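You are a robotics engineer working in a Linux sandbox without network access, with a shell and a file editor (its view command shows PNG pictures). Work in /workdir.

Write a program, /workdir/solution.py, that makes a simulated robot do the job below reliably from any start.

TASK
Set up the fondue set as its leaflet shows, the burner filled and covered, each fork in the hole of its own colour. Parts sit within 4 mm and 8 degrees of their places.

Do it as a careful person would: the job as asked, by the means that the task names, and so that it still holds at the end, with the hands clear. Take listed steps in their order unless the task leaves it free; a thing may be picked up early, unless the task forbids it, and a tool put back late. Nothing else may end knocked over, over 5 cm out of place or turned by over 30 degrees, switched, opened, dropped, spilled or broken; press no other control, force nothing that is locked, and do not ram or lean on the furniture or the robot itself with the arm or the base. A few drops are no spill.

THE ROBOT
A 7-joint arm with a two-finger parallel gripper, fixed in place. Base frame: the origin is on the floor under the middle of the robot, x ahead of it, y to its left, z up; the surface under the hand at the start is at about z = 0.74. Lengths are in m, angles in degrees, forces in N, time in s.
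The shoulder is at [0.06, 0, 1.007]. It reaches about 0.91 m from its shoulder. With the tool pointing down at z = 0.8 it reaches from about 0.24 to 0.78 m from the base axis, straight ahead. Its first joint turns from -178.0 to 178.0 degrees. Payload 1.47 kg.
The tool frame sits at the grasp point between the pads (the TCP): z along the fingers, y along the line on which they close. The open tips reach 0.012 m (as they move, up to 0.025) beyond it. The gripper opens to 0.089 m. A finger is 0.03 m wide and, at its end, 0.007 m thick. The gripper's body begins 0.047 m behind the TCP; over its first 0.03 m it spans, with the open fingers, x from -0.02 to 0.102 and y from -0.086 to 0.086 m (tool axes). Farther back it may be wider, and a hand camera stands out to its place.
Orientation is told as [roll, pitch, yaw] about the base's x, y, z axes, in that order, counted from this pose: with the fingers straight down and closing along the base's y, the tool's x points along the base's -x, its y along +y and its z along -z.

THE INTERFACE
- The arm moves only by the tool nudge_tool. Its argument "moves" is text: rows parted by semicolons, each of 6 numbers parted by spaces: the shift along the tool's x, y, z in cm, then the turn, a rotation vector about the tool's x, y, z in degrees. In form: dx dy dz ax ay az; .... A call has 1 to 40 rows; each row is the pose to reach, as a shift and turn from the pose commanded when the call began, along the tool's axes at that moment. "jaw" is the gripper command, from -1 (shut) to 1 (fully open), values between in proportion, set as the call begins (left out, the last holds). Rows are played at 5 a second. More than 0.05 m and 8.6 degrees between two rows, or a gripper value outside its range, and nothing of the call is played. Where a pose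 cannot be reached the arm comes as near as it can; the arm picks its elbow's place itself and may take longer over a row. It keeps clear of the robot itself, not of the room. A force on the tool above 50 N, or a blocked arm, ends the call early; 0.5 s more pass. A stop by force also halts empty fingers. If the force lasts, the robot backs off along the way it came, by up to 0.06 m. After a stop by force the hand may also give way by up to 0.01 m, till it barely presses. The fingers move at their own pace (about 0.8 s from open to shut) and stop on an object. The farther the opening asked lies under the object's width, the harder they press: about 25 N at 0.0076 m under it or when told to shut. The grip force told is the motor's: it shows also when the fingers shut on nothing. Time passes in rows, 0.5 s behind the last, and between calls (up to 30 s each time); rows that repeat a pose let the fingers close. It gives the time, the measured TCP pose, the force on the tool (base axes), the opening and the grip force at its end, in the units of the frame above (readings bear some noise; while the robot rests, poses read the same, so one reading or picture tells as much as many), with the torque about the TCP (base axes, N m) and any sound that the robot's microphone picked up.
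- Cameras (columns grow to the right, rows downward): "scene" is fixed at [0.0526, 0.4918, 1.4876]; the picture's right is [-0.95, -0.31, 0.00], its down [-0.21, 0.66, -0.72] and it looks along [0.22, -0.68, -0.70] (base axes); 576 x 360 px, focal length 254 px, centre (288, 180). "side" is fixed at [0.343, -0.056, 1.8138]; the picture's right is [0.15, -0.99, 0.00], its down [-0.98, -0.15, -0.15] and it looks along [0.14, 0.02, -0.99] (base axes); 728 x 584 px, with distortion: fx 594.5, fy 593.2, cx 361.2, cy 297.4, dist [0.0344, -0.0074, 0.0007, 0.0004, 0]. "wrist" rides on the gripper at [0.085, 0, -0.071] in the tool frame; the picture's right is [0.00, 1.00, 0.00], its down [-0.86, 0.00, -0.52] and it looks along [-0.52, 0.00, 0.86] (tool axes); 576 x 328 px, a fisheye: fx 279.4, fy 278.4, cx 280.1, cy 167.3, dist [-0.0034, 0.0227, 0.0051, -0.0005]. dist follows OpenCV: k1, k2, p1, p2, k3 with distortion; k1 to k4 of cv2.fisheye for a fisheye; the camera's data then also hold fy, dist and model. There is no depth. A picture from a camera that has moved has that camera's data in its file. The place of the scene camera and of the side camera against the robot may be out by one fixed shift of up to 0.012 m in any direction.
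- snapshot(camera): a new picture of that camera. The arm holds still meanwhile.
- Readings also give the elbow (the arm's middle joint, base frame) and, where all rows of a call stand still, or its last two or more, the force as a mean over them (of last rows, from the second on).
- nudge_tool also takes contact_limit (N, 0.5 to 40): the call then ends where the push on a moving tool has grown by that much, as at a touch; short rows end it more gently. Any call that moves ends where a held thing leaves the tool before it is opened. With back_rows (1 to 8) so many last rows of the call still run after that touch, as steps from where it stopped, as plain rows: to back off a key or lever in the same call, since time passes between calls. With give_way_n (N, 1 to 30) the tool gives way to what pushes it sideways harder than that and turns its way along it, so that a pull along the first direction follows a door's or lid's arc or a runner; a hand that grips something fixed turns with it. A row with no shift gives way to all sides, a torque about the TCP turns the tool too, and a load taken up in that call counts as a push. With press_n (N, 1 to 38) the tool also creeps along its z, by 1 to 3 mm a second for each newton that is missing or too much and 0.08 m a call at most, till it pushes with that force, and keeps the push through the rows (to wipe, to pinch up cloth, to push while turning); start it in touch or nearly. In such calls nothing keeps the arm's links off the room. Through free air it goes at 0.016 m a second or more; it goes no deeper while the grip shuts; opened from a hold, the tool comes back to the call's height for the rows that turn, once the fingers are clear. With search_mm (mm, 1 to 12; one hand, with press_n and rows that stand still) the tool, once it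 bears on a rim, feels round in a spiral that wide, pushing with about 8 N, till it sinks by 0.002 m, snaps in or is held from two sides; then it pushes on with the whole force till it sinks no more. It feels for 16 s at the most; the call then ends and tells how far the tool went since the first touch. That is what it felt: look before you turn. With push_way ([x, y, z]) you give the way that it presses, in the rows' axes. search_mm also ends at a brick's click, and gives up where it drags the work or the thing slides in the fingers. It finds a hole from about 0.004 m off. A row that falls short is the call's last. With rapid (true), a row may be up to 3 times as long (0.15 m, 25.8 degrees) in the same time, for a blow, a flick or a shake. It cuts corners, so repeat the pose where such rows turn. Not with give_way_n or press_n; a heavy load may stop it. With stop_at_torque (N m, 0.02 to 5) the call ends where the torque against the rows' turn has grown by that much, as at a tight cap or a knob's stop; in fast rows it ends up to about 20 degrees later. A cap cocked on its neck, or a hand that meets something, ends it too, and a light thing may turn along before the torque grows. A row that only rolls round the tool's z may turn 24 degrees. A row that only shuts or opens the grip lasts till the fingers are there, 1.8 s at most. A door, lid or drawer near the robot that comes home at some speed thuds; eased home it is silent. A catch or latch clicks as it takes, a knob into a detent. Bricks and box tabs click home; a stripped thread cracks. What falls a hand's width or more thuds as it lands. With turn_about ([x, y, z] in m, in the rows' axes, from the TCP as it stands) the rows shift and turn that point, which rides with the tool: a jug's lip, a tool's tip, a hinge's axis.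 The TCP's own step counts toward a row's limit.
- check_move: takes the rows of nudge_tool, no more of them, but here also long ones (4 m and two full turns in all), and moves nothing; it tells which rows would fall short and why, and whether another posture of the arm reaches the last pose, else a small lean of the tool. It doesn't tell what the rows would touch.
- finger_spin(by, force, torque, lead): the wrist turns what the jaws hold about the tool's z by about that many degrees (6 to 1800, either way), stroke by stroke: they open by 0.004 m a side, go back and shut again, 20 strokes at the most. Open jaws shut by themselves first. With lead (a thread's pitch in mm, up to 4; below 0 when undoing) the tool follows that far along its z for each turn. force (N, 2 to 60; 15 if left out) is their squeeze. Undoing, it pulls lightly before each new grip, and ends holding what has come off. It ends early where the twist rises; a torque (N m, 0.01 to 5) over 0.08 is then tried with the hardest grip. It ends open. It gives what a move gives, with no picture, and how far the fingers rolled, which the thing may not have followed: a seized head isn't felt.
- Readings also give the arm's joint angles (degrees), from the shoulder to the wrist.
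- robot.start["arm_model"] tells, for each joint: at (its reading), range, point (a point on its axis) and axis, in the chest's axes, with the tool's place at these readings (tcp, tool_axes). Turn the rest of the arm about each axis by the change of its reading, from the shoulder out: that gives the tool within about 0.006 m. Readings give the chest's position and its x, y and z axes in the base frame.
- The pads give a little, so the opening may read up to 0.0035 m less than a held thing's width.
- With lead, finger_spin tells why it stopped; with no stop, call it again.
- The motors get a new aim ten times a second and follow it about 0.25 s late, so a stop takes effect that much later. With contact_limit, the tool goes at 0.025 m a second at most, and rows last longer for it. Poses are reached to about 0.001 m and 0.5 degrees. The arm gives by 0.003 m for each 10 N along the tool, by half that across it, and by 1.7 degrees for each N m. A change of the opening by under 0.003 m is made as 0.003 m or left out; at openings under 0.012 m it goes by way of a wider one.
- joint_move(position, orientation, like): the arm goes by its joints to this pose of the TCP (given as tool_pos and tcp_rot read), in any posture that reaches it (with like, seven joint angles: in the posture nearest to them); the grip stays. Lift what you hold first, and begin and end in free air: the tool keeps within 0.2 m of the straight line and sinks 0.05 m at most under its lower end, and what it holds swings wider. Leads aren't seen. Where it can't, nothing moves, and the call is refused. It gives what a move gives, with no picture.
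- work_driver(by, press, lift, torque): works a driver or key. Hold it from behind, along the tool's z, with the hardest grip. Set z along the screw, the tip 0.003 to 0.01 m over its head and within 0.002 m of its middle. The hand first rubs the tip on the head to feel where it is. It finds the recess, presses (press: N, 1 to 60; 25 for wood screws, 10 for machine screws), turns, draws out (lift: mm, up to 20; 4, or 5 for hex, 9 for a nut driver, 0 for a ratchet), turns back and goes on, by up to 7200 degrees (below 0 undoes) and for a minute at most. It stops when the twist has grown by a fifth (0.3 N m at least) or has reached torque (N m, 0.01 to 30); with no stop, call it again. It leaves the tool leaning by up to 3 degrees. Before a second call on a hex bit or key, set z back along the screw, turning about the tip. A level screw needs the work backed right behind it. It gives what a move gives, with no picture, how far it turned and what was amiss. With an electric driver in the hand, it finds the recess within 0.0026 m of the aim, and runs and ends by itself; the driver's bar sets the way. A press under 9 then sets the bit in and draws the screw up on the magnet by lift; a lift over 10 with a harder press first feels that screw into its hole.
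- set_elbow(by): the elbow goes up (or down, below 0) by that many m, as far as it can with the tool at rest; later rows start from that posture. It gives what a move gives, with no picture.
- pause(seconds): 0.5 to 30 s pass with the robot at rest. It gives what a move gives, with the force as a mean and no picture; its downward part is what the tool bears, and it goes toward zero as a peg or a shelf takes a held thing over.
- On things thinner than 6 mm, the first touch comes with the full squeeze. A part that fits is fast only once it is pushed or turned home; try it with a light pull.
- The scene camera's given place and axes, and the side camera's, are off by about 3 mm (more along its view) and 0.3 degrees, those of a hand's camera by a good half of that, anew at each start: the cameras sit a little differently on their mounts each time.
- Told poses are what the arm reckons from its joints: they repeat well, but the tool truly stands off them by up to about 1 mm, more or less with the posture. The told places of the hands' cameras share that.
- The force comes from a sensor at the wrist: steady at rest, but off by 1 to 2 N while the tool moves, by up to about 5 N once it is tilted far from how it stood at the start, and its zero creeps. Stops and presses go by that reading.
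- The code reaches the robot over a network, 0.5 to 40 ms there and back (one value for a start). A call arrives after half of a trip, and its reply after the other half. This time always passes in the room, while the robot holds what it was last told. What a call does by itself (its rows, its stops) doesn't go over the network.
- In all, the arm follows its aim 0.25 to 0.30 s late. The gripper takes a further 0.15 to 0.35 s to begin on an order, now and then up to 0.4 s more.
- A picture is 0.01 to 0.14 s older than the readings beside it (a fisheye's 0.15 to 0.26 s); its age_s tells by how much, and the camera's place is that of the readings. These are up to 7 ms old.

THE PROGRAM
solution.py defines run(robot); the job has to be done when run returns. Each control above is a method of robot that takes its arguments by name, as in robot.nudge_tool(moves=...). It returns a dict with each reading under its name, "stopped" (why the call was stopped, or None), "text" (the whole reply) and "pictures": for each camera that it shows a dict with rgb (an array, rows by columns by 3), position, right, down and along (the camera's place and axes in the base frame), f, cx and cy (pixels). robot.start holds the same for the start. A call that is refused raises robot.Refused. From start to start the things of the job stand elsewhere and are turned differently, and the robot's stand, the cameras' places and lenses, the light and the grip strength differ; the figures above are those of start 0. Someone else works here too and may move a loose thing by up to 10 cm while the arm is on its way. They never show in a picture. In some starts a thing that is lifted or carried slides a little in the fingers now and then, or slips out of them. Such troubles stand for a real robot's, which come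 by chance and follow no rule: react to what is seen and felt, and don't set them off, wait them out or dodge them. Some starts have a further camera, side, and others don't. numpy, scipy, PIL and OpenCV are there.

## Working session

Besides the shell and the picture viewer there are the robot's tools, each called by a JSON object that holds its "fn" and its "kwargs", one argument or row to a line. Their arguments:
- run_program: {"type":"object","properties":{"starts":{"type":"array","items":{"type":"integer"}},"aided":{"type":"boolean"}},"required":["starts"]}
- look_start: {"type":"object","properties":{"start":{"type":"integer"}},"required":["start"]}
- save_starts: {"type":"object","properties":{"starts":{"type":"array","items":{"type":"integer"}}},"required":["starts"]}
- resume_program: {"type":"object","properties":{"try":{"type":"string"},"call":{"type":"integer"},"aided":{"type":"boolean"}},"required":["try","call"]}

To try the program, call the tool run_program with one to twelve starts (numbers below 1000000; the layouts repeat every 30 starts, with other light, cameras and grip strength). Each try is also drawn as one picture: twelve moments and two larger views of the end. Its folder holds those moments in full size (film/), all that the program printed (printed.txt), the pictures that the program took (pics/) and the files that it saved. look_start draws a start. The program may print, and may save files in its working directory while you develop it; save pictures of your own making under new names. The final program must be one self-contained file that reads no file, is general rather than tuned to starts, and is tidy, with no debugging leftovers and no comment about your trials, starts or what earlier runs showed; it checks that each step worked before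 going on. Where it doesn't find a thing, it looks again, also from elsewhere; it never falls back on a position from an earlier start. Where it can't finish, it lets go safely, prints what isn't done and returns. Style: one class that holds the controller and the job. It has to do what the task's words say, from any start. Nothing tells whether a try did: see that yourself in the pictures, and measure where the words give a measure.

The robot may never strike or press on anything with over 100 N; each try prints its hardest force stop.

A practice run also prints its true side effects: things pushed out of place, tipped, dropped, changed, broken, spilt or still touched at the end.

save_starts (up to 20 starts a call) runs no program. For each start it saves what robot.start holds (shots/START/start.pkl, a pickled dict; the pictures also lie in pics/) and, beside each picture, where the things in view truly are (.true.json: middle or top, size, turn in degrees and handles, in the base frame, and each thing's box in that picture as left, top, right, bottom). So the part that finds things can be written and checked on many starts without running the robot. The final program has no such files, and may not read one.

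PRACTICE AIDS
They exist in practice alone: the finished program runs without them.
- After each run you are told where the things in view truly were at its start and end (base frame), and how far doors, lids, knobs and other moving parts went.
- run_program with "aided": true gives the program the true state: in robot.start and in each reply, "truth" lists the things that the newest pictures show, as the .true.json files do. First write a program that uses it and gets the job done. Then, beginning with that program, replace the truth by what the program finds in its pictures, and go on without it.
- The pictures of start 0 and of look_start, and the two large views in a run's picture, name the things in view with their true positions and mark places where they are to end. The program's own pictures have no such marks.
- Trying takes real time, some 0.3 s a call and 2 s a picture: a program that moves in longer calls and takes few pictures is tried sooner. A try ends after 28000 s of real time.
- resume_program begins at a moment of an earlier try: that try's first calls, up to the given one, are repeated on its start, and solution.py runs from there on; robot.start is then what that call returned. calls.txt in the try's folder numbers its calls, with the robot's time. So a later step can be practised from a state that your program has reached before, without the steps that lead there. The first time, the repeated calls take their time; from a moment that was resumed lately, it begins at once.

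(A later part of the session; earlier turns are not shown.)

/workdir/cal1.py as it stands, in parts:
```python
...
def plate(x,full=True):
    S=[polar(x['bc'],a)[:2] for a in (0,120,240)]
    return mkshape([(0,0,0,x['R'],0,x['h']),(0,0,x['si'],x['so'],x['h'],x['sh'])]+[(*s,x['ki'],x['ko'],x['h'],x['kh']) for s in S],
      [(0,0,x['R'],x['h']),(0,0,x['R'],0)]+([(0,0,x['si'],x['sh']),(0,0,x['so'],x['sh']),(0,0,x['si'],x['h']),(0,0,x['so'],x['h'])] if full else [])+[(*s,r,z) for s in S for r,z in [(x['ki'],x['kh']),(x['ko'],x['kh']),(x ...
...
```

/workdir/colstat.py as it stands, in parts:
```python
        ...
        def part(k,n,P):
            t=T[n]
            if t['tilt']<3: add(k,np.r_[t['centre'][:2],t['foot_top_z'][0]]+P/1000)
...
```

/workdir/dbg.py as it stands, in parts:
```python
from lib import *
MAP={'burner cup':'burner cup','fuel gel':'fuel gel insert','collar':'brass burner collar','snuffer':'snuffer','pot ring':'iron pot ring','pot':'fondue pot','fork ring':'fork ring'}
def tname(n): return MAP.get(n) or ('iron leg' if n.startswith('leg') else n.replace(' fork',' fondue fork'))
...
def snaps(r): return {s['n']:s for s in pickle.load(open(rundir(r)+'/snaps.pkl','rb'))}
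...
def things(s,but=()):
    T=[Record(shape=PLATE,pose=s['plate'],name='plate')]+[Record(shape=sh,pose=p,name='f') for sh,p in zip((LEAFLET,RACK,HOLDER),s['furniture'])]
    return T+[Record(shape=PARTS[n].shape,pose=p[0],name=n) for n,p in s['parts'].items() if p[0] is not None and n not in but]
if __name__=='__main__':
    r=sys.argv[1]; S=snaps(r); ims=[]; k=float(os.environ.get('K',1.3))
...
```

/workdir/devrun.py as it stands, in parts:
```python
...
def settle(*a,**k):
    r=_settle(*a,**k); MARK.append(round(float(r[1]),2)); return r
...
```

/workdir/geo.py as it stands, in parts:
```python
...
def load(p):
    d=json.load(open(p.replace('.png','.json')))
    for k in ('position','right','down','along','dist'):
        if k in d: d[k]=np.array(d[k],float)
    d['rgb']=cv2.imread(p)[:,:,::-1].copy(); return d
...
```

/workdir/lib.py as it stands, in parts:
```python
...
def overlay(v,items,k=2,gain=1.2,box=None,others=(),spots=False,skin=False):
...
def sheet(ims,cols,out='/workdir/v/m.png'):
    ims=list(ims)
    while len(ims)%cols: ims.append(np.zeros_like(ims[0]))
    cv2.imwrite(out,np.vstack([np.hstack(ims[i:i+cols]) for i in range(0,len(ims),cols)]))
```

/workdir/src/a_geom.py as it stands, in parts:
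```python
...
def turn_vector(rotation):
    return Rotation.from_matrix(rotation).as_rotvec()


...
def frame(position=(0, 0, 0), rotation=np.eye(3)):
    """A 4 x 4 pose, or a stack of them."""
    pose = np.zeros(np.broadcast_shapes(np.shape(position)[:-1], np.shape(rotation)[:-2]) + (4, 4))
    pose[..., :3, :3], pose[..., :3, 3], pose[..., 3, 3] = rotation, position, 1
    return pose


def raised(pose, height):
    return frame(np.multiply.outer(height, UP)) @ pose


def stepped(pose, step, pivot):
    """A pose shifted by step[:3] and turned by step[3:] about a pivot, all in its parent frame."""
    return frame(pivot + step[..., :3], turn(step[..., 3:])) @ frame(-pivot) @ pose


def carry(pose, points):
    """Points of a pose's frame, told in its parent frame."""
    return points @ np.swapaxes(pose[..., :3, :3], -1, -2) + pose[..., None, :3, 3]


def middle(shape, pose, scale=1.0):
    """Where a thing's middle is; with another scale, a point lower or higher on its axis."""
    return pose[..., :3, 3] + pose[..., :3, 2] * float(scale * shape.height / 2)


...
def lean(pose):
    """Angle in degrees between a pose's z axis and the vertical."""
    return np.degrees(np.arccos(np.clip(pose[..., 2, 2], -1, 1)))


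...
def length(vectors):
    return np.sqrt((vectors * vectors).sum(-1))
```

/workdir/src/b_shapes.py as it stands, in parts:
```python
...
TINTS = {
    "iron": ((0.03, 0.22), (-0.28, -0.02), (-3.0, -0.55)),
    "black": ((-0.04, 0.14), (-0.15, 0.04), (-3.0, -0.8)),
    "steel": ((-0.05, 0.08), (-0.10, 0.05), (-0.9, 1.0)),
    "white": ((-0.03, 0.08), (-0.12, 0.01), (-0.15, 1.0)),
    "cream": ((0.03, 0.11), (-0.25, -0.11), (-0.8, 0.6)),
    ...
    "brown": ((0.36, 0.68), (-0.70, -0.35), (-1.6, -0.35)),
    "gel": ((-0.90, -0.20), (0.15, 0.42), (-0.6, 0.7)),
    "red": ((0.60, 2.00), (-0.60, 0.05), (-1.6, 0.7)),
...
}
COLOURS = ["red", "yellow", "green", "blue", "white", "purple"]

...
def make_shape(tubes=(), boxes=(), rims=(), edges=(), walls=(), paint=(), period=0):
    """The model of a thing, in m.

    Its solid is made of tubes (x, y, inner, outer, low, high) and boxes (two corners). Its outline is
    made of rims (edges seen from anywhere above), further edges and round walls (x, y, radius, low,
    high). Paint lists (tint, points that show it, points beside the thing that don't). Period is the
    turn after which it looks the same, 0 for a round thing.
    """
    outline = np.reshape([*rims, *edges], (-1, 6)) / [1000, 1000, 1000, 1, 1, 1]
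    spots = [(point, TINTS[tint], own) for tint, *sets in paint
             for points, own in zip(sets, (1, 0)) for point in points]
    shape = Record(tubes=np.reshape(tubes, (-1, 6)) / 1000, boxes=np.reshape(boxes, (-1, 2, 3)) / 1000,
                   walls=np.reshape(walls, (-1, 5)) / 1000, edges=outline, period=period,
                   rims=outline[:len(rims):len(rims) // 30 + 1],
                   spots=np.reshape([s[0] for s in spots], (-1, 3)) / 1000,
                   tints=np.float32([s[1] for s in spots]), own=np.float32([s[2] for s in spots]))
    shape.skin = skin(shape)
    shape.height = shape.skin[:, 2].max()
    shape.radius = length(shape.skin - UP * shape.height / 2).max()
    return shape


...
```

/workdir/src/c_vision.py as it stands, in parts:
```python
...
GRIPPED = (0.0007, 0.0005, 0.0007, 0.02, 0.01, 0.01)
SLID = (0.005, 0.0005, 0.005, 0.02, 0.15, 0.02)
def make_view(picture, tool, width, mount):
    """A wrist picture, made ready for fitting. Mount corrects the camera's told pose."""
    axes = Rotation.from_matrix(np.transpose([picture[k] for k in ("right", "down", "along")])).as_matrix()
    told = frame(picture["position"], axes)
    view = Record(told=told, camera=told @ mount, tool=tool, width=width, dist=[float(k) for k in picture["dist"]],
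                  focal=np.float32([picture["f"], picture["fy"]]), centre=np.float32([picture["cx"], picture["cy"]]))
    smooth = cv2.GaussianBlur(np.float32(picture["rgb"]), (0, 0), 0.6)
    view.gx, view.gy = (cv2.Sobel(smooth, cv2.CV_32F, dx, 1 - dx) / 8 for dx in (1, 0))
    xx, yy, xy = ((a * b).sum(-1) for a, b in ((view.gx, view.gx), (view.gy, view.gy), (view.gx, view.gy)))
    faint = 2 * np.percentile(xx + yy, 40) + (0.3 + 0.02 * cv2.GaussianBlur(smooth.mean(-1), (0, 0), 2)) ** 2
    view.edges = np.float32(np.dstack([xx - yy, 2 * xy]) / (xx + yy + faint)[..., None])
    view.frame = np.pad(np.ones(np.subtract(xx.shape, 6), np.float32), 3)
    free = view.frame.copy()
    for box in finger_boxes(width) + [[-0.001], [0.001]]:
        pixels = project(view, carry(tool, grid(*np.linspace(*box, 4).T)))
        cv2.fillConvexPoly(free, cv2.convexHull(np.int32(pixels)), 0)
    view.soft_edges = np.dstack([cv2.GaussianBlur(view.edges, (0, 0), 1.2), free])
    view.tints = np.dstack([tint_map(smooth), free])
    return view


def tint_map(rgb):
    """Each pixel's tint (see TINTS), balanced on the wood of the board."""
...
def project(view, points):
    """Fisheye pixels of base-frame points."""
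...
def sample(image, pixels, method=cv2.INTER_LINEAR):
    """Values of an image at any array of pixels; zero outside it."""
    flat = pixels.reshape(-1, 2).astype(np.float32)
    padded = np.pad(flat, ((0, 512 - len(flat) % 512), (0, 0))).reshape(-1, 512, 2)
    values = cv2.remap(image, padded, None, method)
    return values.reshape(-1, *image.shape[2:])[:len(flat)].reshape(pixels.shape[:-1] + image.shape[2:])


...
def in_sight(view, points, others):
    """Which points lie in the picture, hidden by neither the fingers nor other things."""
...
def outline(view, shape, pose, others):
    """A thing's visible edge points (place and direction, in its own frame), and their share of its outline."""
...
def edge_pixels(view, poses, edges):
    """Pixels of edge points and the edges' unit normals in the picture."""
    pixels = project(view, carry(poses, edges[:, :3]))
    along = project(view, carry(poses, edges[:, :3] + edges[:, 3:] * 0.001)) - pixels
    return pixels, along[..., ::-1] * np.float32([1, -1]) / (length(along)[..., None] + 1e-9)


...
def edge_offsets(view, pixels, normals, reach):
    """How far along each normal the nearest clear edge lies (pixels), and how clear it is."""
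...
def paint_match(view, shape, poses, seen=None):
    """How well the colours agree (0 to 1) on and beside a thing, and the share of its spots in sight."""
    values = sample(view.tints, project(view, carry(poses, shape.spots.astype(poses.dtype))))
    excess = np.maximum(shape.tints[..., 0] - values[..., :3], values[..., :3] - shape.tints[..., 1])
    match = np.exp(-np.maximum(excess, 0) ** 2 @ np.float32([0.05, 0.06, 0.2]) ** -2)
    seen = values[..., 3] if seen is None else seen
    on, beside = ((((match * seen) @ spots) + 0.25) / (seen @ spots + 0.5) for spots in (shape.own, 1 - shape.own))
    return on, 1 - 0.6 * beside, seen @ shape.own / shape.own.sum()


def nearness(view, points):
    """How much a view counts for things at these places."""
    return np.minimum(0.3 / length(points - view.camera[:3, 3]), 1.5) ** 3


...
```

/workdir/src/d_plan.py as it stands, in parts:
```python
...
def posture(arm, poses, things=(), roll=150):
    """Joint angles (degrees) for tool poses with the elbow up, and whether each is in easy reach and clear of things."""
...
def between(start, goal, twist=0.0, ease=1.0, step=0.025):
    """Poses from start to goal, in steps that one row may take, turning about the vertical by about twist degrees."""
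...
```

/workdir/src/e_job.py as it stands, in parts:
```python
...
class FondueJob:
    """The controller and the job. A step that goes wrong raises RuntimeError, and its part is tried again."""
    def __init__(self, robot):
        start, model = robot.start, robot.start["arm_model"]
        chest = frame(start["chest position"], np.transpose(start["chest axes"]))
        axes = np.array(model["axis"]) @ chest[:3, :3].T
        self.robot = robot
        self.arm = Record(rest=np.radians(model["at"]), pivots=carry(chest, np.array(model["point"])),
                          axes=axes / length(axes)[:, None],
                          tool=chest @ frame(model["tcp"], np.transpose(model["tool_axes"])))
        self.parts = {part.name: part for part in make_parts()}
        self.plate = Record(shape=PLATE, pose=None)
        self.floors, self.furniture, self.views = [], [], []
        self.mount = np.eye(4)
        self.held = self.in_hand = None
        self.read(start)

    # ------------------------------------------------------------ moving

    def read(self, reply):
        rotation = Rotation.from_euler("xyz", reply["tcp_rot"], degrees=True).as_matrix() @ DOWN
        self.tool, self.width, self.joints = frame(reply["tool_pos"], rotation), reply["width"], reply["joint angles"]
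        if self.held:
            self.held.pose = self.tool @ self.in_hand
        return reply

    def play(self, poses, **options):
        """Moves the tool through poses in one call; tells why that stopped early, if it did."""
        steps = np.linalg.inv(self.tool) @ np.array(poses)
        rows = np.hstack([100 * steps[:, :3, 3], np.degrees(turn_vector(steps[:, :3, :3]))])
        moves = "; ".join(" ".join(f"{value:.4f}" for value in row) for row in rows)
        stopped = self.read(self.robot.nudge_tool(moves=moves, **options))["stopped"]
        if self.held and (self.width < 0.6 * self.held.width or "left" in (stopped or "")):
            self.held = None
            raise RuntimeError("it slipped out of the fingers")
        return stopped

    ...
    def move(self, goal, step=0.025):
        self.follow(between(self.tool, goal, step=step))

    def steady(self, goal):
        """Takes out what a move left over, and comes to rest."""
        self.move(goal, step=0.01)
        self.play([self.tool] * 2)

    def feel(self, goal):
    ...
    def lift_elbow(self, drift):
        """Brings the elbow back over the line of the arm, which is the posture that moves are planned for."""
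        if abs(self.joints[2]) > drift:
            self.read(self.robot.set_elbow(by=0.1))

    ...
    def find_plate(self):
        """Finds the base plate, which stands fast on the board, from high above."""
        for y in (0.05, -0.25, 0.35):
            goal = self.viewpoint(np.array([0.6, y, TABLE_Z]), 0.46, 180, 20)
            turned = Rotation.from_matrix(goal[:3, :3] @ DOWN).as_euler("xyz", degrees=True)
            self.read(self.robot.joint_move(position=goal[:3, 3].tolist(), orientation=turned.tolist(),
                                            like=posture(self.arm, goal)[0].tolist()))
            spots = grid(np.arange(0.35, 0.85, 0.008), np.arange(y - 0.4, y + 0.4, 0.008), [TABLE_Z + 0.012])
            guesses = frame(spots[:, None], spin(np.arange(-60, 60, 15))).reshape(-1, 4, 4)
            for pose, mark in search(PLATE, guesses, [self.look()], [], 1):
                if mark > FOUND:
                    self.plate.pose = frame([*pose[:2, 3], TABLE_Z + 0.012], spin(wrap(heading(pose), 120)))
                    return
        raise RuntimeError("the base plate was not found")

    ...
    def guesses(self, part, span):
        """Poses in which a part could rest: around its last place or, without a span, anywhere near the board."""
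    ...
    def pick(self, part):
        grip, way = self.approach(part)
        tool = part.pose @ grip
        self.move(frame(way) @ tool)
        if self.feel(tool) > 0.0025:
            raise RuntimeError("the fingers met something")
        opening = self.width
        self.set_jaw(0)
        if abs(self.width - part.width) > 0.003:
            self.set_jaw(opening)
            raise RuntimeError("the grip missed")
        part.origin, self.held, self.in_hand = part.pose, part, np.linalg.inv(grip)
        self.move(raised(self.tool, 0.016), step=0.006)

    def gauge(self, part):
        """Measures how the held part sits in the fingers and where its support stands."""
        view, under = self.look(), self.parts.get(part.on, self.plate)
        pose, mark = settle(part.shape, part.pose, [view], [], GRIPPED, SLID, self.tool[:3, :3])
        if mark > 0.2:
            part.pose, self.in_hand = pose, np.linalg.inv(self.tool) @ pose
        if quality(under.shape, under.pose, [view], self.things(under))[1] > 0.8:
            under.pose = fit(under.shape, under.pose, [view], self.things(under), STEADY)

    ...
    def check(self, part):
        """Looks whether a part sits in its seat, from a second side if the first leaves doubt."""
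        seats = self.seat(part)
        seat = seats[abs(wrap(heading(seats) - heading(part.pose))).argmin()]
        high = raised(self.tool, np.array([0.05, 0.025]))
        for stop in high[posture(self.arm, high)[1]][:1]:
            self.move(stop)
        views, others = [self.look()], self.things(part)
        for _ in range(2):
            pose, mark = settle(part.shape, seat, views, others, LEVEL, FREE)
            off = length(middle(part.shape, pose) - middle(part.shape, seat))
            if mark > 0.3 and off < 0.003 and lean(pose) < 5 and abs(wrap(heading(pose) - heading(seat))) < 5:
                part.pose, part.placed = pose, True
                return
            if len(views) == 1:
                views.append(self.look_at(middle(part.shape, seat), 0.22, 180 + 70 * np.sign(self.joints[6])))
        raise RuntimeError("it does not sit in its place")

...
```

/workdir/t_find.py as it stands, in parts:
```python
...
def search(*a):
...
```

```bash
cd /workdir; cut -c1-200 runs/013_start0/ev.txt | grep -v truth | head -110
```

```text
[0, 0, 0] 1 0 {} err [-0.2  0.  -0.2] [ 0.1 -0.  -0.1] [ -1.5   4.7   1.5 114.2   0.   61.    0.1]
[0, 0, 0] 1 0 {} err [-0.1  0.  -0.2] [ 0.1 -0.  -0.1] [ -1.5   4.8   1.5 114.2   0.   61.    0.1]
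[0, 0, 0] 2 0 {} err [-0.1  0.  -0.2] [ 0.1 -0.  -0.1] [ -1.5   4.8   1.5 114.2   0.   61.    0.1]
[0, 0, -10] 3 0 {} err [ 0.   0.3 -0.6] [ 0.1 -0.  -0.1] [ -1.5   5.4   1.5 115.2   0.   59.4   0.1]
[0, 0, -10] 3 0 {} err [-0.3  0.3 -0.7] [ 0.1 -0.  -0.1] [ -1.5   6.    1.5 116.2   0.   57.8   0.2]
[0, 0, -10] 3 0 {} err [-0.6 -0.2  0. ] [ 0.1 -0.  -0.1] [ -1.5   6.5   1.5 117.2   0.   56.3   0.1]
[0, 0, -10] 3 0 {} err [-0.2 -0.3 -0.2] [ 0.1 -0.  -0.1] [ -1.5   7.3   1.5 117.9  -0.1  54.8   0.1]
[0, 0, 0] 2 0 {} err [-0.2 -0.3 -0.1] [ 0.1 -0.  -0.1] [ -1.5   7.3   1.5 117.9  -0.1  54.7   0.1]
[0, 0, 0] 2 0 {} err [-0.1 -0.3 -0.1] [ 0.1 -0.  -0.1] [ -1.5   7.3   1.5 117.9  -0.1  54.7   0.1]
[0, 0, 10] 3 0 {} err [-0.1  0.1  0.2] [ 0.1 -0.1 -0.1] [ -1.5   6.5   1.5 117.1   0.   56.3   0.1]
[0, 0, 10] 3 0 {} err [-0.2  0.   0. ] [ 0.1 -0.1 -0.1] [ -1.5   5.9   1.5 116.2   0.   57.9   0.1]
[0, 0, 10] 3 0 {} err [ 0.1  0.2 -0.5] [ 0.1 -0.1 -0.1] [ -1.5   5.3   1.5 115.3   0.   59.3   0.1]
[0, 0, 10] 3 0 {} err [-0.5  0.2  0.1] [ 0.1 -0.1 -0.1] [ -1.5   4.6   1.5 114.3   0.   60.9   0.1]
[0, 0, -10] 3 0 {} err [ 0.   0.2 -0.4] [ 0.1 -0.  -0.1] [ -1.4   5.3   1.5 115.3   0.   59.4   0.1]
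[0, 0, -10] 3 0 {} err [ 0.   0.3 -0.3] [ 0.1 -0.  -0.1] [ -1.4   6.    1.5 116.2   0.   57.9   0.2]
[0, 0, -10] 3 0 {} err [ 0.1  0.3 -0.4] [ 0.1 -0.  -0.1] [ -1.4   6.6   1.5 117.    0.   56.3   0.2]
[0, 0, -10] 3 0 {} err [-0.8 -0.1 -0.4] [ 0.1 -0.  -0.1] [ -1.4   7.2   1.4 118.1  -0.1  54.7   0.1]
[0, 0, 0] 2 0 {} err [-0.4  0.   0.1] [ 0.1 -0.  -0.1] [ -1.4   7.2   1.4 118.   -0.1  54.7   0.1]
[0, 0, 0] 2 0 {} err [-0.5  0.   0.1] [ 0.1 -0.  -0.1] [ -1.4   7.2   1.4 118.   -0.1  54.7   0.1]
[0, 0, 10] 3 0 {} err [ 0.  -0.1  0.6] [ 0.1 -0.1 -0.1] [ -1.4   6.5   1.4 117.1   0.   56.4   0.1]
[0, 0, 10] 3 0 {} err [-0.4  0.1 -0.2] [ 0.1 -0.  -0.1] [ -1.4   5.9   1.4 116.2   0.   57.8   0.1]
[0, 0, 10] 3 0 {} err [0.  0.1 0.4] [ 0.1 -0.1 -0.1] [ -1.4   5.2   1.4 115.2   0.   59.4   0.1]
[0, 0, 10] 3 0 {} err [-0.5  0.   0.5] [ 0.1 -0.1 -0.1] [ -1.4   4.6   1.4 114.3   0.   61.    0.1]
[0, 0, -10] 3 2 {} err [-0.4  0.1 -0.2] [ 0.1 -0.  -0.1] [ -1.4   5.2   1.4 115.3   0.   59.4   0.1]
[0, 0, -10] 3 2 {} err [-0.2 -0.   0.2] [ 0.1 -0.  -0.1] [ -1.4   5.9   1.4 116.2   0.   57.9   0.1]
[0, 0, -10] 3 2 {} err [0.2 0.2 0. ] [ 0.1 -0.  -0.1] [ -1.4   6.7   1.4 117.    0.   56.3   0.2]
[0, 0, -10] 3 2 {} err [-0.2 -0.2 -0.2] [ 0.1 -0.  -0.1] [ -1.4   7.3   1.4 117.9  -0.1  54.7   0.1]
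[0, 0, -8] 8 0 {'contact_limit': 4} err [ 0.1 -0.  -0.1] [ 0.1 -0.  -0.1] [ -1.4   8.    1.4 118.5  -0.1  53.5   0.2]
[0, 0, -8] 8 0 {'contact_limit': 4} err [0.2 0.1 0.5] [ 0.1 -0.  -0.1] [ -1.4   8.5   1.4 119.1  -0.1  52.3   0.2]
[0, 0, -8] 8 0 {'contact_limit': 4} err [ 0.  -0.  -0.2] [ 0.1 -0.  -0.1] [ -1.4   9.2   1.4 119.7  -0.1  51.    0.2]
[0, 0, -8] 8 0 {'contact_limit': 4} err [-0.1  0.1 -0.3] [ 0.1 -0.  -0.1] [ -1.4  10.    1.4 120.3  -0.1  49.7   0.2]
[0, 0, -2] 2 0 {'contact_limit': 4} err [ 0.2 -0.  -0.2] [ 0.1 -0.  -0.1] [ -1.4  10.2   1.4 120.4  -0.1  49.5   0.2]
[0, 0, -2] 2 0 {'contact_limit': 4} err [ 0.   0.  -0.7] [ 0.1 -0.  -0.1] [ -1.4  10.3   1.4 120.5  -0.1  49.1   0.2]
[0, 0, -2] 2 0 {'contact_limit': 4} err [ 0.2  0.2 -0.3] [ 0.1 -0.  -0.1] [ -1.4  10.5   1.4 120.6  -0.2  48.8   0.2]
[0, 0, -2] 2 0 {'contact_limit': 4} err [ 0.4  0.2 -0.2] [ 0.1 -0.  -0.1] [ -1.4  10.8   1.4 120.7  -0.2  48.5   0.2]
[0.5, 0, 0] 1 0 {} err [-0.1  0.2 -0.1] [ 0.1 -0.  -0.1] [ -1.4  10.7   1.4 120.7  -0.2  48.5   0.2]
[0.5, 0, 0] 1 0 {} err [-0.6  0.2 -0.1] [ 0.1 -0.  -0.1] [ -1.4  10.7   1.4 120.7  -0.2  48.5   0.2]
[0.5, 0, 0] 1 0 {} err [-0.2  0.6 -0.2] [ 0.1 -0.  -0.1] [ -1.3  10.9   1.4 120.5  -0.2  48.6   0.3]
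[0.5, 0, 0] 1 0 {} err [-0.3 -0.7 -0.2] [ 0.1 -0.  -0.2] [ -1.4  11.    1.3 120.4  -0.2  48.6   0.2]
[0, 0.5, 0] 1 0 {} err [ 0.4  0.7 -0.4] [ 0.1 -0.  -0.1] [ -1.3  11.1   1.4 120.3  -0.2  48.6   0.3]
[0, 0.5, 0] 1 0 {} err [ 0.4  0.1 -0.4] [ 0.1 -0.  -0.1] [ -1.3  11.1   1.4 120.3  -0.2  48.6   0.3]
[0, 0.5, 0] 1 0 {} err [ 0.1  0.4 -0.4] [ 0.1 -0.  -0.1] [ -1.2  11.    1.4 120.3  -0.2  48.6   0.5]
[0, 0.5, 0] 1 0 {} err [ 0.1 -0.2 -0.3] [ 0.1 -0.  -0.1] [ -1.2  11.    1.4 120.3  -0.2  48.6   0.4]
[-0.5, 0, 0] 1 2 {} err [ 0.6 -0.3 -0.3] [ 0.1 -0.  -0.1] [ -1.2  11.    1.4 120.3  -0.2  48.6   0.4]
[-0.5, 0, 0] 1 2 {} err [ 0.  -0.6 -0.2] [ 0.1 -0.  -0.1] [ -1.3  10.9   1.4 120.6  -0.2  48.6   0.4]
[-0.5, 0, 0] 1 2 {} err [ 0.5 -0.6 -0.3] [ 0.1 -0.  -0.1] [ -1.3  10.9   1.4 120.6  -0.2  48.6   0.4]
[-0.5, 0, 0] 1 2 {} err [-0.2  0.1 -0.3] [ 0.1 -0.  -0.1] [ -1.2  10.6   1.5 120.8  -0.2  48.5   0.5]
[0, 0, 20] 3 0 {} err [0.1 0.2 0.3] [ 0.1 -0.1 -0.1] [ -1.2   8.8   1.5 119.5  -0.1  51.6   0.5]
[0, 0, 20] 3 0 {} err [-0.3  0.2 -0.1] [ 0.1 -0.1 -0.1] [ -1.2   7.3   1.5 118.   -0.1  54.7   0.4]
[0, 0, 20] 3 0 {} err [ 0.   0.2 -0.1] [ 0.1 -0.1 -0.1] [ -1.2   5.9   1.5 116.2   0.   57.8   0.4]
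[0, 0, -8] 16 0 {} err [-0.1  0.3  0. ] [ 0.1 -0.  -0.1] [ -1.2   6.4   1.5 116.9   0.   56.7   0.4]
[0, 0, -8] 16 0 {} err [-0.4  0.4  0.3] [ 0.1 -0.  -0.1] [ -1.2   7.    1.5 117.6  -0.1  55.4   0.4]
[0, 0, -8] 16 0 {} err [-0.5 -0.2  0.1] [ 0.1 -0.  -0.1] [ -1.2   7.5   1.4 118.3  -0.1  54.1   0.4]
[0, 0, -8] 16 0 {} err [-0.6 -0.3 -0.4] [ 0.1 -0.  -0.1] [ -1.2   8.2   1.4 119.   -0.1  52.8   0.4]
t: 3.9
tool_pos: [0.55, 0.0002, 0.9498]
tcp_rot: [-0.1, 0.0, 180.0]
ft_force: [0.0, 0.1, 0.5]
wrist_torque: [-0.02, -0.01, 0.0]
width: 0.0888
grasp_force: 0.0
joint angles: [-1.5, 4.8, 1.5, 114.2, 0.0, 61.0, 0.1]
elbow: [0.137, -0.001, 1.295]
chest position: [-0.0001, 0.0001, 1.0069]
chest axes: [[1.0, 0.0, 0.0], [0.0, 1.0, 0.0], [0.0, 0.0, 1.0]]
t: 77.8
tool_pos: [0.5495, 0.0017, 0.8979]
tcp_rot: [-0.1, 0.1, 179.8]
ft_force: [-0.1, -0.5, 0.4]
wrist_torque: [0.05, 0.0, -0.01]
width: 0.0888
grasp_force: 0.0
joint angles: [-71.7, 36.6, 82.4, 116.4, -40.8, 64.5, 29.3]
elbow: [0.166, -0.155, 1.2381]
chest position: [-0.0001, 0.0001, 1.0069]
chest axes: [[1.0, -0.0001, 0.0], [0.0001, 1.0, 0.0], [0.0, 0.0, 1.0]]
t: 79.1
tool_pos: [0.5498, 0.002, 0.8979]
tcp_rot: [-0.1, -0.1, -180.0]
ft_force: [-0.3, -0.2, 0.1]
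wrist_torque: [0.04, -0.05, -0.01]
width: 0.0888
grasp_force: 0.1
joint angles: [-55.3, 15.4, 58.8, 118.3, -16.0, 54.7, 11.9]
elbow: [0.1558, -0.06, 1.2819]
out of reach, approached as far as the arm can: row 1
chest position: [-0.0001, 0.0001, 1.0069]
chest axes: [[1.0, 0.0, 0.0], [0.0, 1.0, 0.0], [0.0, 0.0, 1.0]]
```

```bash
cd /workdir; cat > t_fp.py <<'EOF'
from dbg import *
def parts_q(shape,pose,views,others):
    te=tp=w=0
    for view in views:
        edges, share = outline(view, shape, pose, others)
        if share > 0.15:
            offsets, clear = edge_offsets(view, *edge_pixels(view, pose, edges), 2.5)
            paint = paint_match(view, shape, pose, in_sight(view, carry(pose, shape.spots), others))[0]
            share *= nearness(view, middle(shape, pose))
            te+=share*np.mean(clear * np.exp(-(offsets / 1.5) ** 2)); tp+=share*paint; w+=share
    return te/(w+1e-6),tp/(w+1e-6),w
if __name__=='__main__':
    S=snaps('012'); V=[view('012',n,S) for n in sorted(S)[:17]]; s=S[63]
    j=FondueJob(Record(start=pickle.load(open('shots/0/start.pkl','rb')))); j.plate.pose=s['plate']; j.floors=[Record(shape=BOARD,pose=s['plate'])]
    ims=[]
    for name in ('snuffer','white fork','burner cup'):
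        O=things(s,(name,'burner cup')); p=j.parts[name]
        for pose,q in search(p.shape,j.guesses(p,None),V[-10:],O,4):
            print(name,middle(p.shape,pose),'%.0f %.2f'%(lean(pose),q),np.array(parts_q(p.shape,pose,V[-10:],O)))
            best=sorted(V[-10:], key=lambda v: -outline(v, p.shape, pose, O)[1] * nearness(v, pose[:3, 3]))[:3]
            ims+=[overlay(v,[(p.shape,pose)],k=4,box=200,others=O,spots=True) for v in best]
    sheet(ims,6)
EOF
python t_fp.py
```

```text
snuffer [ 0.4479 -0.1399  0.7642] 0 0.69 [0.7102 0.9725 5.1407]
snuffer [ 0.5489 -0.4651  0.7404] 50 0.53 [0.6733 0.8501 0.5924]
snuffer [ 0.5487 -0.4648  0.7407] 49 0.52 [0.6652 0.8528 0.5941]
snuffer [0.5521 0.0085 0.7732] 0 0.25 [0.3026 0.7369 6.7585]
white fork [0.702  0.1826 0.8047] 19 0.28 [0.4381 0.629  2.4887]
white fork [0.7018 0.1826 0.8048] 19 0.27 [0.4201 0.629  2.4897]
white fork [0.7211 0.1554 0.8345] 24 0.18 [0.2792 0.66   2.7145]
white fork [0.7578 0.3021 0.8341] 3 0.14 [0.3399 0.4186 3.3656]
burner cup [ 0.4894 -0.314   0.7642] 0 0.58 [0.6311 0.9047 4.3338]
burner cup [ 0.5051 -0.3834  0.7522] 0 0.16 [0.1716 0.9697 2.8551]
burner cup [0.437  0.247  0.7642] 0 0.12 [0.1313 0.9531 1.1849]
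burner cup [0.5934 0.3941 0.7556] 32 0.10 [0.1176 0.9454 1.2193]
```

View /workdir/v/m.png

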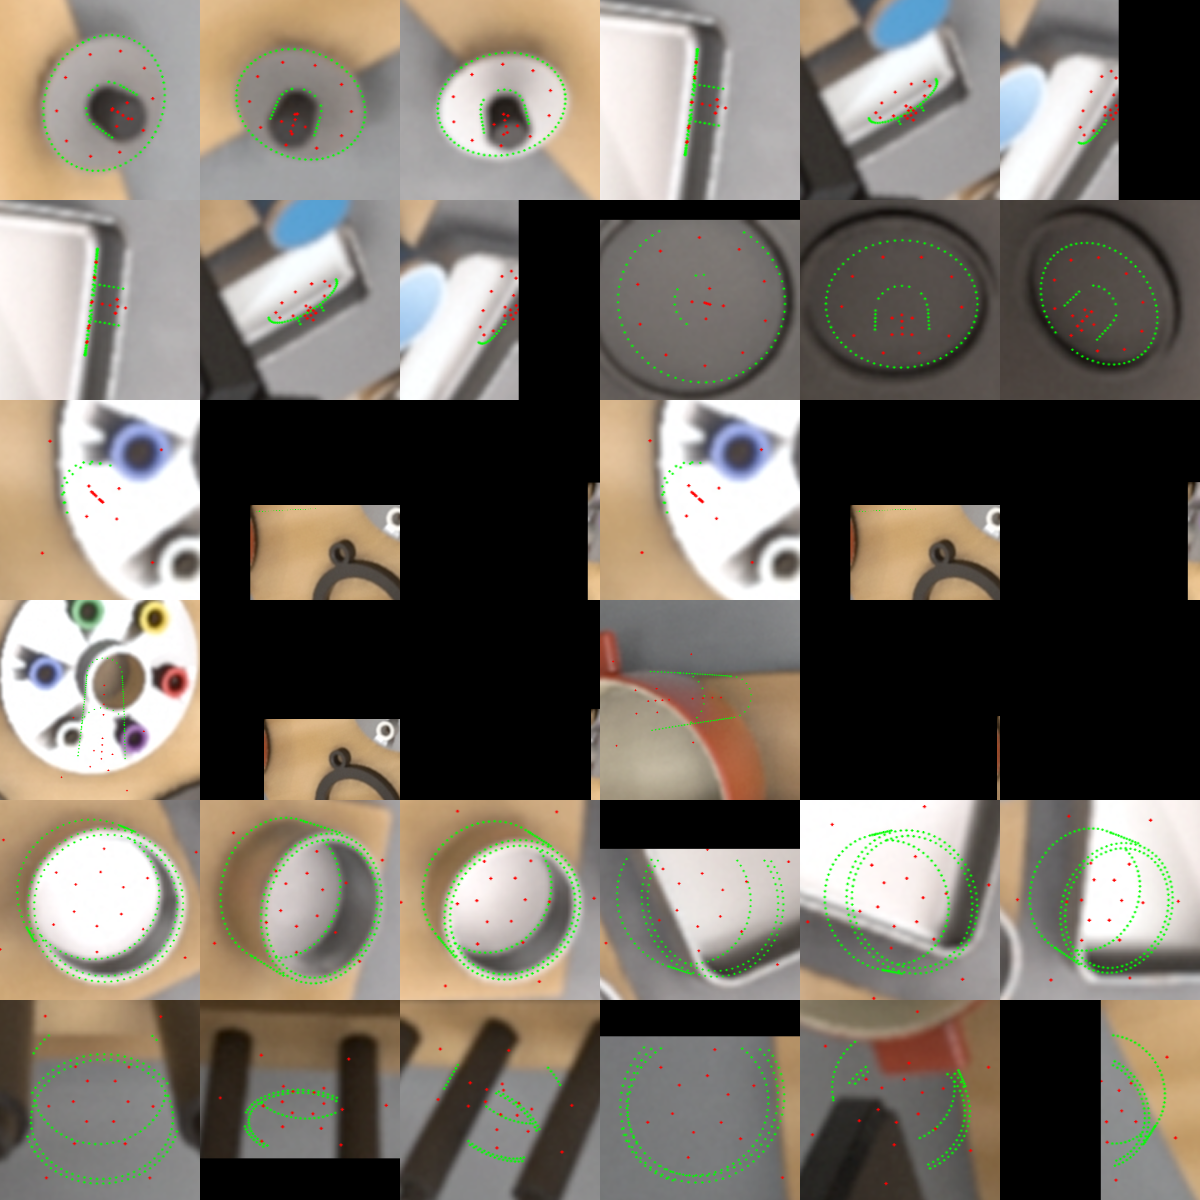

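```bash
cd /workdir; python - <<'EOF'
import re
def sub(f,a,b,n=1):
    s=open(f).read(); assert a in s,(f,a); open(f,'w').write(s.replace(a,b) if n==0 else s.replace(a,b,n))
B,C,E='src/b_shapes.py','src/c_vision.py','src/e_job.py'
sub(B,'''    "steel": ((-0.05, 0.08), (-0.10, 0.05), (-0.9, 1.0)),
    "white": ((-0.03, 0.08), (-0.12, 0.01), (-0.15, 1.0)),''','''    "steel": ((-0.05, 0.08), (-0.10, 0.05), (-0.9, 1.0)),
    "white": ((-0.03, 0.09), (-0.14, 0.01), (-0.45, 1.0)),''')
sub(B,'(0.15, 0.42), (-0.6, 0.7))','(0.15, 0.50), (-1.6, 0.7))')
sub(B,'''tints=np.float32([s[1] for s in spots]), own=np.float32([s[2] for s in spots]))''','''tints=np.float32([TINTS[s[1]] for s in spots]), own=np.float32([s[2] for s in spots]),
                   shiny=np.float32([s[1] in SHINY for s in spots]))''')
sub(B,'spots = [(point, TINTS[tint], own)','spots = [(point, tint, own)')
sub(B,'COLOURS = [','SHINY = ("steel", "brass", "white")\nCOLOURS = [')
sub(C,'''    view.tints = np.dstack([tint_map(smooth), free])''','''    view.tints = np.dstack([tint_map(smooth), free + free * np.clip((np.median(smooth, -1) - 235) / 15, 0, 1)])''')
sub(C,'''    seen = values[..., 3] if seen is None else seen''','''    match = np.maximum(match, (values[..., 3] - 1) * shape.shiny)
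    seen = np.minimum(values[..., 3], 1) if seen is None else seen''')
sub(E,'''        self.held = self.in_hand = None
        self.read(start)
''','''        self.held = self.in_hand = None
        self.read(start)
        self.aim, self.trust = self.tool, 0
''')
sub(E,'''        steps = np.linalg.inv(self.tool) @ np.array(poses)''','''        steps = np.linalg.inv(self.aim) @ np.array(poses)''')
sub(E,'''["stopped"]
        if self.held and''','''["stopped"]
        miss = np.r_[self.tool[:3, 3] - poses[-1][:3, 3], turn_vector(self.tool[:3, :3] @ poses[-1][:3, :3].T)]
        self.trust = 0 if stopped or length(miss[:3]) > 0.003 or length(miss[3:]) > 0.03 else min(self.trust + 1, 5)
        self.aim = stepped(poses[-1], miss / max(self.trust, 1), poses[-1][:3, 3])
        if self.held and''')
s=open(E).read()
s=s.replace('between(self.tool,','between(self.aim,').replace('[self.tool] *','[self.aim] *').replace('raised(self.tool,','raised(self.aim,')
s=re.sub(r' +self\.lift_elbow\(\d+\)\n','',s)
s=re.sub(r'    def lift_elbow.*?by=0.1\)\)\n\n','',s,flags=re.S)
s=s.replace('''like=posture(self.arm, goal)[0].tolist()))
''','''like=posture(self.arm, goal)[0].tolist()))
            self.aim = self.tool
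''')
s=s.replace('''        pose, mark = settle(part.shape, part.pose, [view], [], GRIPPED, SLID, self.tool[:3, :3])
        if mark > 0.2:''','''        pose, mark = settle(part.shape, part.pose, [view], [], GRIPPED, GRIPPED, self.tool[:3, :3])
        if mark > 0.2:''')
s=s.replace('if mark > 0.3 and off','if mark > 0.2 and off')
s=s.replace('''        self.move(goal, step=0.01)
        self.play([self.aim] * 2)
''','''        self.move(goal, step=0.01)
''')
open(E,'w').write(s)
EOF
cat > dev_solution.py <<'EOF'
import sys
sys.path.insert(0,'/workdir')
from devrun import run
EOF
cp dev_solution.py solution.py; python -c "import solution"; grep -n "self.tool" src/e_job.py
```

```text
31:        self.aim, self.trust = self.tool, 0
37:        self.tool, self.width, self.joints = frame(reply["tool_pos"], rotation), reply["width"], reply["joint angles"]
39:            self.held.pose = self.tool @ self.in_hand
48:        miss = np.r_[self.tool[:3, 3] - poses[-1][:3, 3], turn_vector(self.tool[:3, :3] @ poses[-1][:3, :3].T)]
72:        far = length(goal[:3, 3] - self.tool[:3, 3])
74:        return length(goal[:3, 3] - self.tool[:3, 3])
92:        twist = bearing(goal) - bearing(self.tool) - posture(self.arm, goal)[0][6] + self.joints[6]
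111:        if stretch[0, 2, 3] > self.tool[2, 3] + 0.001:
122:        view = make_view(picture, self.tool, self.width, self.mount)
151:            self.aim = self.tool
370:        pose, mark = settle(part.shape, part.pose, [view], [], GRIPPED, GRIPPED, self.tool[:3, :3])
372:            part.pose, self.in_hand = pose, np.linalg.inv(self.tool) @ pose
397:        self.move(raised(self.aim, top + 0.04 - self.tool[2, 3]), step=0.008)
```

{"fn": "run_program", "kwargs": {
  "starts": [0],
  "aided": true
}}

```text
start 0: the program ran to its end; ended at 177 s after 105 calls; force stops 0; side effects: none; picture: runs/014_start0/film.png
truly, at the start (base frame, m): burner cup middle [0.488, -0.315, 0.764], turned 2.0 degrees; fuel gel insert middle [0.565, -0.322, 0.767], turned 10.0 degrees; brass burner collar middle [0.643, -0.298, 0.764], turned 68.0 degrees; snuffer middle [0.448, -0.141, 0.764], turned -27.0 degrees; iron leg middle [0.48, 0.275, 0.805], turned -90.0 degrees; iron leg middle [0.48, 0.225, 0.805], turned -90.0 degrees; iron leg middle [0.48, 0.175, 0.805], turned -90.0 degrees; iron pot ring middle [0.59, 0.21, 0.758], turned -90.0 degrees; fondue pot middle [0.711, 0.366, 0.785], turned -172.0 degrees; fork ring middle [0.704, 0.12, 0.765], turned -90.0 degrees; red fondue fork middle [0.73, -0.17, 0.821], turned -90.0 degrees; yellow fondue fork middle [0.68, -0.215, 0.821], turned -90.0 degrees; green fondue fork middle [0.68, -0.125, 0.821], turned -90.0 degrees; blue fondue fork middle [0.73, -0.215, 0.821], turned -90.0 degrees; white fondue fork middle [0.68, -0.17, 0.821], turned -90.0 degrees; purple fondue fork middle [0.73, -0.125, 0.821], turned -90.0 degrees
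truly, at the end (base frame, m): burner cup middle [0.551, 0.01, 0.773], turned 47.0 degrees; fuel gel insert middle [0.551, 0.01, 0.78], turned 39.0 degrees; brass burner collar middle [0.643, -0.298, 0.764], turned 68.0 degrees; snuffer middle [0.448, -0.141, 0.764], turned -27.0 degrees; iron leg middle [0.48, 0.275, 0.805], turned -90.0 degrees; iron leg middle [0.48, 0.225, 0.805], turned -90.0 degrees; iron leg middle [0.48, 0.175, 0.805], turned -90.0 degrees; iron pot ring middle [0.59, 0.21, 0.758], turned -90.0 degrees; fondue pot middle [0.711, 0.366, 0.785], turned -172.0 degrees; fork ring middle [0.704, 0.12, 0.765], turned -90.0 degrees; red fondue fork middle [0.73, -0.17, 0.821], turned -90.0 degrees; yellow fondue fork middle [0.68, -0.215, 0.821], turned -90.0 degrees; green fondue fork middle [0.68, -0.125, 0.821], turned -90.0 degrees; blue fondue fork middle [0.73, -0.215, 0.821], turned -90.0 degrees; white fondue fork middle [0.68, -0.17, 0.821], turned -90.0 degrees; purple fondue fork middle [0.73, -0.125, 0.821], turned -90.0 degrees
fuel gel: it does not sit in its place
fuel gel: there is no room to grip it
fuel gel: there is no room to grip it
fuel gel: there is no room to grip it
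fuel gel: there is no room to grip it
Stopped: the fuel gel could not be set up. Not done: fuel gel, collar, snuffer, leg 1, leg 2, leg 3, pot ring, pot, fork ring, blue fork, white fork, green fork, purple fork, yellow fork, red fork.
calls 105 pics 24 t 177.2 cpu 38
```

```bash
cd /workdir; grep -v '^   #.*nudge [0-9]*  ' runs/014_start0/events.txt | cut -c1-175 | sed -n '12,75p'
```

```text
   #30 snap
 calibrate    0.1s
 find blue fork [ 730.6 -214.1  821.1] l0 h0 ERR [0.6 0.9 0.1] tilt 0 yaw -90 True [0.61] 0.6s
 find white fork none  False [0.39, 0.16] 1.1s
   #33 snap
 find white fork [ 730.  -216.1  825.6] l18 h-2 ERR [ 50.  -46.1   4.6] tilt 0 yaw -90 True [0.36, 0.45] 1.2s
 find green fork [ 680.5 -125.1  821.1] l0 h0 ERR [ 0.5 -0.1  0.1] tilt 0 yaw -90 True [0.59] 0.7s
 find purple fork [ 730.6 -124.7  821.1] l0 h0 ERR [0.6 0.3 0.1] tilt 0 yaw -90 True [0.56] 0.6s
 find yellow fork [ 680.5 -213.5  821.1] l0 h0 ERR [0.5 1.5 0.1] tilt 0 yaw -90 True [0.59] 0.6s
 find red fork [ 730.3 -169.   821.1] l0 h0 ERR [0.3 1.  0.1] tilt 0 yaw -90 True [0.62] 0.6s
 find leg 1 [480.3 175.8 805.8] l0 h0 ERR [0.3 0.8 0.8] tilt 0 yaw -90 True [0.58, 0.53] 1.4s
 find leg 2 [480.4 225.7 805.8] l0 h0 ERR [0.4 0.7 0.8] tilt 0 yaw -90 True [0.55, 0.51] 1.4s
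 find leg 3 [479.9 276.  805.8] l0 h0 ERR [-0.1  1.   0.8] tilt 0 yaw -90 True [0.54, 0.21] 1.1s
 find pot [710.4 367.7 786.2] l2 h100 ERR [-0.6  1.7  1.2] tilt 0 yaw -172 True [0.66, 0.63] 2.8s
 find fork ring [704.3 120.8 765.6] l0 h0 ERR [0.3 0.8 0.6] tilt 0 yaw -90 True [0.61] 4.3s
 find pot ring [580.  211.  758.1] l0 h0 ERR [-10.    1.    0.1] tilt 0 yaw -90 True [0.65, 0.11] 3.5s
 find fuel gel [ 565.1 -321.6  767.3] l0 h0 ERR [0.1 0.4 0.3] tilt 0 yaw 10 True [0.56] 1.3s
 find collar [ 643.5 -296.9  764.8] l0 h0 ERR [0.5 1.1 0.8] tilt 0 yaw 68 True [0.64] 1.2s
 find snuffer [ 448.4 -140.2  766.1] l1 h-0 ERR [0.4 0.8 2.1] tilt 0 yaw -27 True [0.78, 0.32, 0.51, 0.49] 3.1s
 find burner cup [ 489.5 -313.8  764.3] l0 h0 ERR [1.5 1.2 0.3] tilt 0 yaw 2 True [0.55, 0.22, 0.11, 0.34] 4.4s
 survey    33.4s
set_up burner cup ...
pick burner cup ...
 choose_grip burner cup [ 489.5 -313.8  764.3] l0 h0 ERR [1.5 1.2 0.3] tilt 0 yaw 2 pitch 0 open 70  0.6s
   #34 t76 nudge 3 {'jaw': 0.562} [ 680.1 -271.7  942.6] [-0.2  0.  90. ] w70.1 F [ 0.1 -0.1  0.6] J3 -6 J7 64 
   #37 snap
 look_around burner cup [ 488.5 -314.5  764.3] l0 h0 ERR [0.5 0.5 0.3] tilt 0 yaw 2   0.2s
   #40 snap
 look_around burner cup [ 488.1 -314.9  764.3] l0 h0 ERR [0.1 0.1 0.3] tilt 0 yaw 2   0.2s
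   #42 t90 nudge 33 {'contact_limit': 4} [ 488.2 -314.9  781.8] [  0.1  -0.1 135.3] w70.1 F [-0.3 -0.3  0.1] J3 -1 J7 8 
 feel  left 0.3  0.0s
   #43 t93 nudge 3 {'jaw': -1.0} [ 488.3 -315.   782.1] [  0.1   0.  135. ] w49.2 F [ 0.2 -0.3  0.2] J3 -1 J7 8 
 pick burner cup [ 487.6 -314.5  781.2] l0 h0 ERR [-0.4  0.5 17.2] tilt 0 yaw 2   1.0s
place burner cup ...
   #49 snap
 gauge burner cup [550.7  10.2 794.6] l0 h45 ERR [0.7 0.2 0.6] tilt 0 yaw 47 in hand [ 0.1  0.1 30. ] [0.26] 0.1s
   #52 t105 nudge 14 {'contact_limit': 4} [550.9  10.  791.3] [   0.     0.4 -179.9] w49.2 F [-0.7 -0.1  0.5] J3 16 J7 8 stopped in row 14: the force on the tool changed by as
 feel  left 3.2  0.0s
 place burner cup [551.2   9.9 773.5] l0 h45 ERR [  1.2  -0.1 -20.5] tilt 0 yaw 47   0.2s
let_go  ...
   #53 t107 nudge 3 {'jaw': 0.337} [550.9  10.  791.3] [   0.     0.4 -179.9] w59.5 F [-0.4 -0.1 -0.1] J3 16 J7 8 
 let_go    0.0s
   #57 snap
 check burner cup [551.3  10.  773.3] l0 h45 ERR [0.3 0.  0.3] tilt 0 yaw 47  [0.57] 0.2s
 set_up burner cup [551.3  10.  773.3] l0 h45 ERR [0.3 0.  0.3] tilt 0 yaw 47   1.4s
set_up fuel gel ...
pick fuel gel ...
 choose_grip fuel gel [ 565.1 -321.6  767.3] l0 h0 ERR [0.1 0.4 0.3] tilt 0 yaw 10 pitch 0 open 61  0.8s
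   #60 snap
 look_around fuel gel [ 565.9 -321.1  767.3] l0 h0 ERR [0.9 0.9 0.3] tilt 0 yaw 10   0.1s
   #63 snap
 look_around fuel gel [ 565.7 -321.   767.3] l0 h0 ERR [0.7 1.  0.3] tilt 0 yaw 10   0.1s
   #65 t125 nudge 24 {'contact_limit': 4} [ 565.6 -321.6  795.5] [  0.    0.  149.9] w59.5 F [-0.4  0.1  0.3] J3 2 J7 -1 
 feel  left 0.6  0.0s
   #66 t127 nudge 3 {'jaw': -1.0} [ 565.6 -321.6  795.7] [  0.    0.  149.9] w40.8 F [-0.5  0.2  0.1] J3 2 J7 -1 
 pick fuel gel [ 565.3 -321.3  783.4] l0 h-0 ERR [ 0.3  0.7 16.4] tilt 0 yaw 10   1.1s
place fuel gel ...
   #72 snap
 gauge fuel gel [550.9  10.4 817.5] l1 h30 ERR [-0.1  0.4  0.5] tilt 0 yaw 40 in hand [ 0.4  0.1 43.8] [0.59] 0.1s
   #75 t143 nudge 30 {'contact_limit': 4} [551.9   9.6 809.1] [ -0.1  -0.8 179.8] w40.8 F [-0.5  0.   0.8] J3 14 J7 6 stopped in row 30: the force on the tool changed by as mu
 feel  left 3.2  0.0s
 place fuel gel [551.8   9.6 780.4] l0 h30 ERR [  0.8  -0.4 -36.6] tilt 0 yaw 40   0.2s
let_go  ...
   #76 t145 nudge 3 {'jaw': 0.146} [551.9   9.6 809.1] [ -0.1  -0.8 179.8] w50.4 F [-0.1 -0.1  0.3] J3 14 J7 6 
```

```bash
cd /workdir; grep -v '^   #.*nudge [0-9]*  ' runs/014_start0/events.txt | cut -c1-175 | sed -n '76,92p'; cat > t1.py <<'EOF'
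from t_fp import *
S=snaps('014'); ims=[]
s=S[60]; O=things(s,('white fork',)); p=PARTS['white fork']; pose=frame([0.6805,-0.1693,0.7555])
for n in sorted(S)[:11]:
    v=view('014',n,S); e,pa,w=parts_q(p.shape,pose,[v],O)
    if w>0.1:
        px=project(v,carry(pose,p.shape.spots)); print(n,'%.2f %.2f %.2f'%(e,pa,w),np.median(sample(v.tints,px)[:8],0),np.median(sample(v.tints,px)[12:],0))
        ims.append(overlay(v,[(p.shape,pose)],k=4,box=200,others=O,spots=True))
for n in (80,83):
  if n in S:
    v=view('014',n,S); ims.append(overlay(v,[(GEL,S[n]['parts']['fuel gel'][0])],k=4,box=200,spots=True)); print(n,parts_q(GEL,S[n]['parts']['fuel gel'][0],[v],things(S[n],('fuel gel',))))
sheet(ims,6); print(sorted(S))
EOF
python t1.py
```

```text
 let_go    0.0s
   #80 snap
   #83 snap
 check !! it does not sit in its place [0.71, 0.69]
recover fuel gel ...
   #85 t155 nudge 3 {'jaw': 0.371} [548.8   4.  964.4] [   0.2    0.1 -109.8] w60.4 F [-0.5  0.   0.3] J3 20 J7 -69 
 recover fuel gel [551.8   9.6 780.4] l0 h30 ERR [ 0.8 -0.4  0.4] tilt 0 yaw 39   0.0s
pick fuel gel ...
   #88 snap
 find fuel gel [541.8  10.6 772.1] l28 h30 ERR [-9.2  0.6 -7.9] tilt 0 yaw 39 True [0.72] 0.1s
 choose_grip !! there is no room to grip it []
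 pick !! there is no room to grip it []
recover fuel gel ...
   #90 t162 nudge 3 {'jaw': 0.371} [ 567.5    9.3 1020.6] [  -0.2   -0.2 -179.7] w60.4 F [-0.4  0.   0.3] J3 16 J7 2 
 recover fuel gel [541.8  10.6 772.1] l28 h-178 ERR [-9.2  0.6 -7.9] tilt 0 yaw 39   0.0s
pick fuel gel ...
   #93 snap
3 0.67 0.88 0.33 [ 0.0038 -0.0249  0.1737  1.9408] [ 0.4149 -0.4211 -0.7398  1.    ]
6 0.59 0.50 0.15 [0. 0. 0. 0.] [0. 0. 0. 0.]
21 0.72 0.84 0.65 [ 0.0239 -0.0527  0.0739  1.    ] [ 0.3949 -0.5646 -0.9684  1.    ]
24 0.68 0.90 1.05 [ 0.0074 -0.0144  0.      0.    ] [-0.7924 -0.64   -0.4723  1.    ]
30 0.69 0.90 0.85 [ 0.0326 -0.0542  0.0458  1.    ] [ 0.5292 -0.5424 -0.868   1.    ]
33 0.75 0.87 0.71 [ 0.0378 -0.0598  0.0359  1.    ] [ 0.2162 -1.2097 -0.0794  1.    ]
80 (np.float64(0.4917586922407848), np.float64(0.9799996721056174), np.float64(2.824468085106383))
83 (np.float64(0.6398296897845419), np.float64(0.9799995752110972), np.float64(2.20789055184829))
[3, 6, 9, 12, 15, 18, 21, 24, 27, 30, 33, 37, 40, 49, 57, 60, 63, 72, 80, 83, 88, 93, 98, 103]
```

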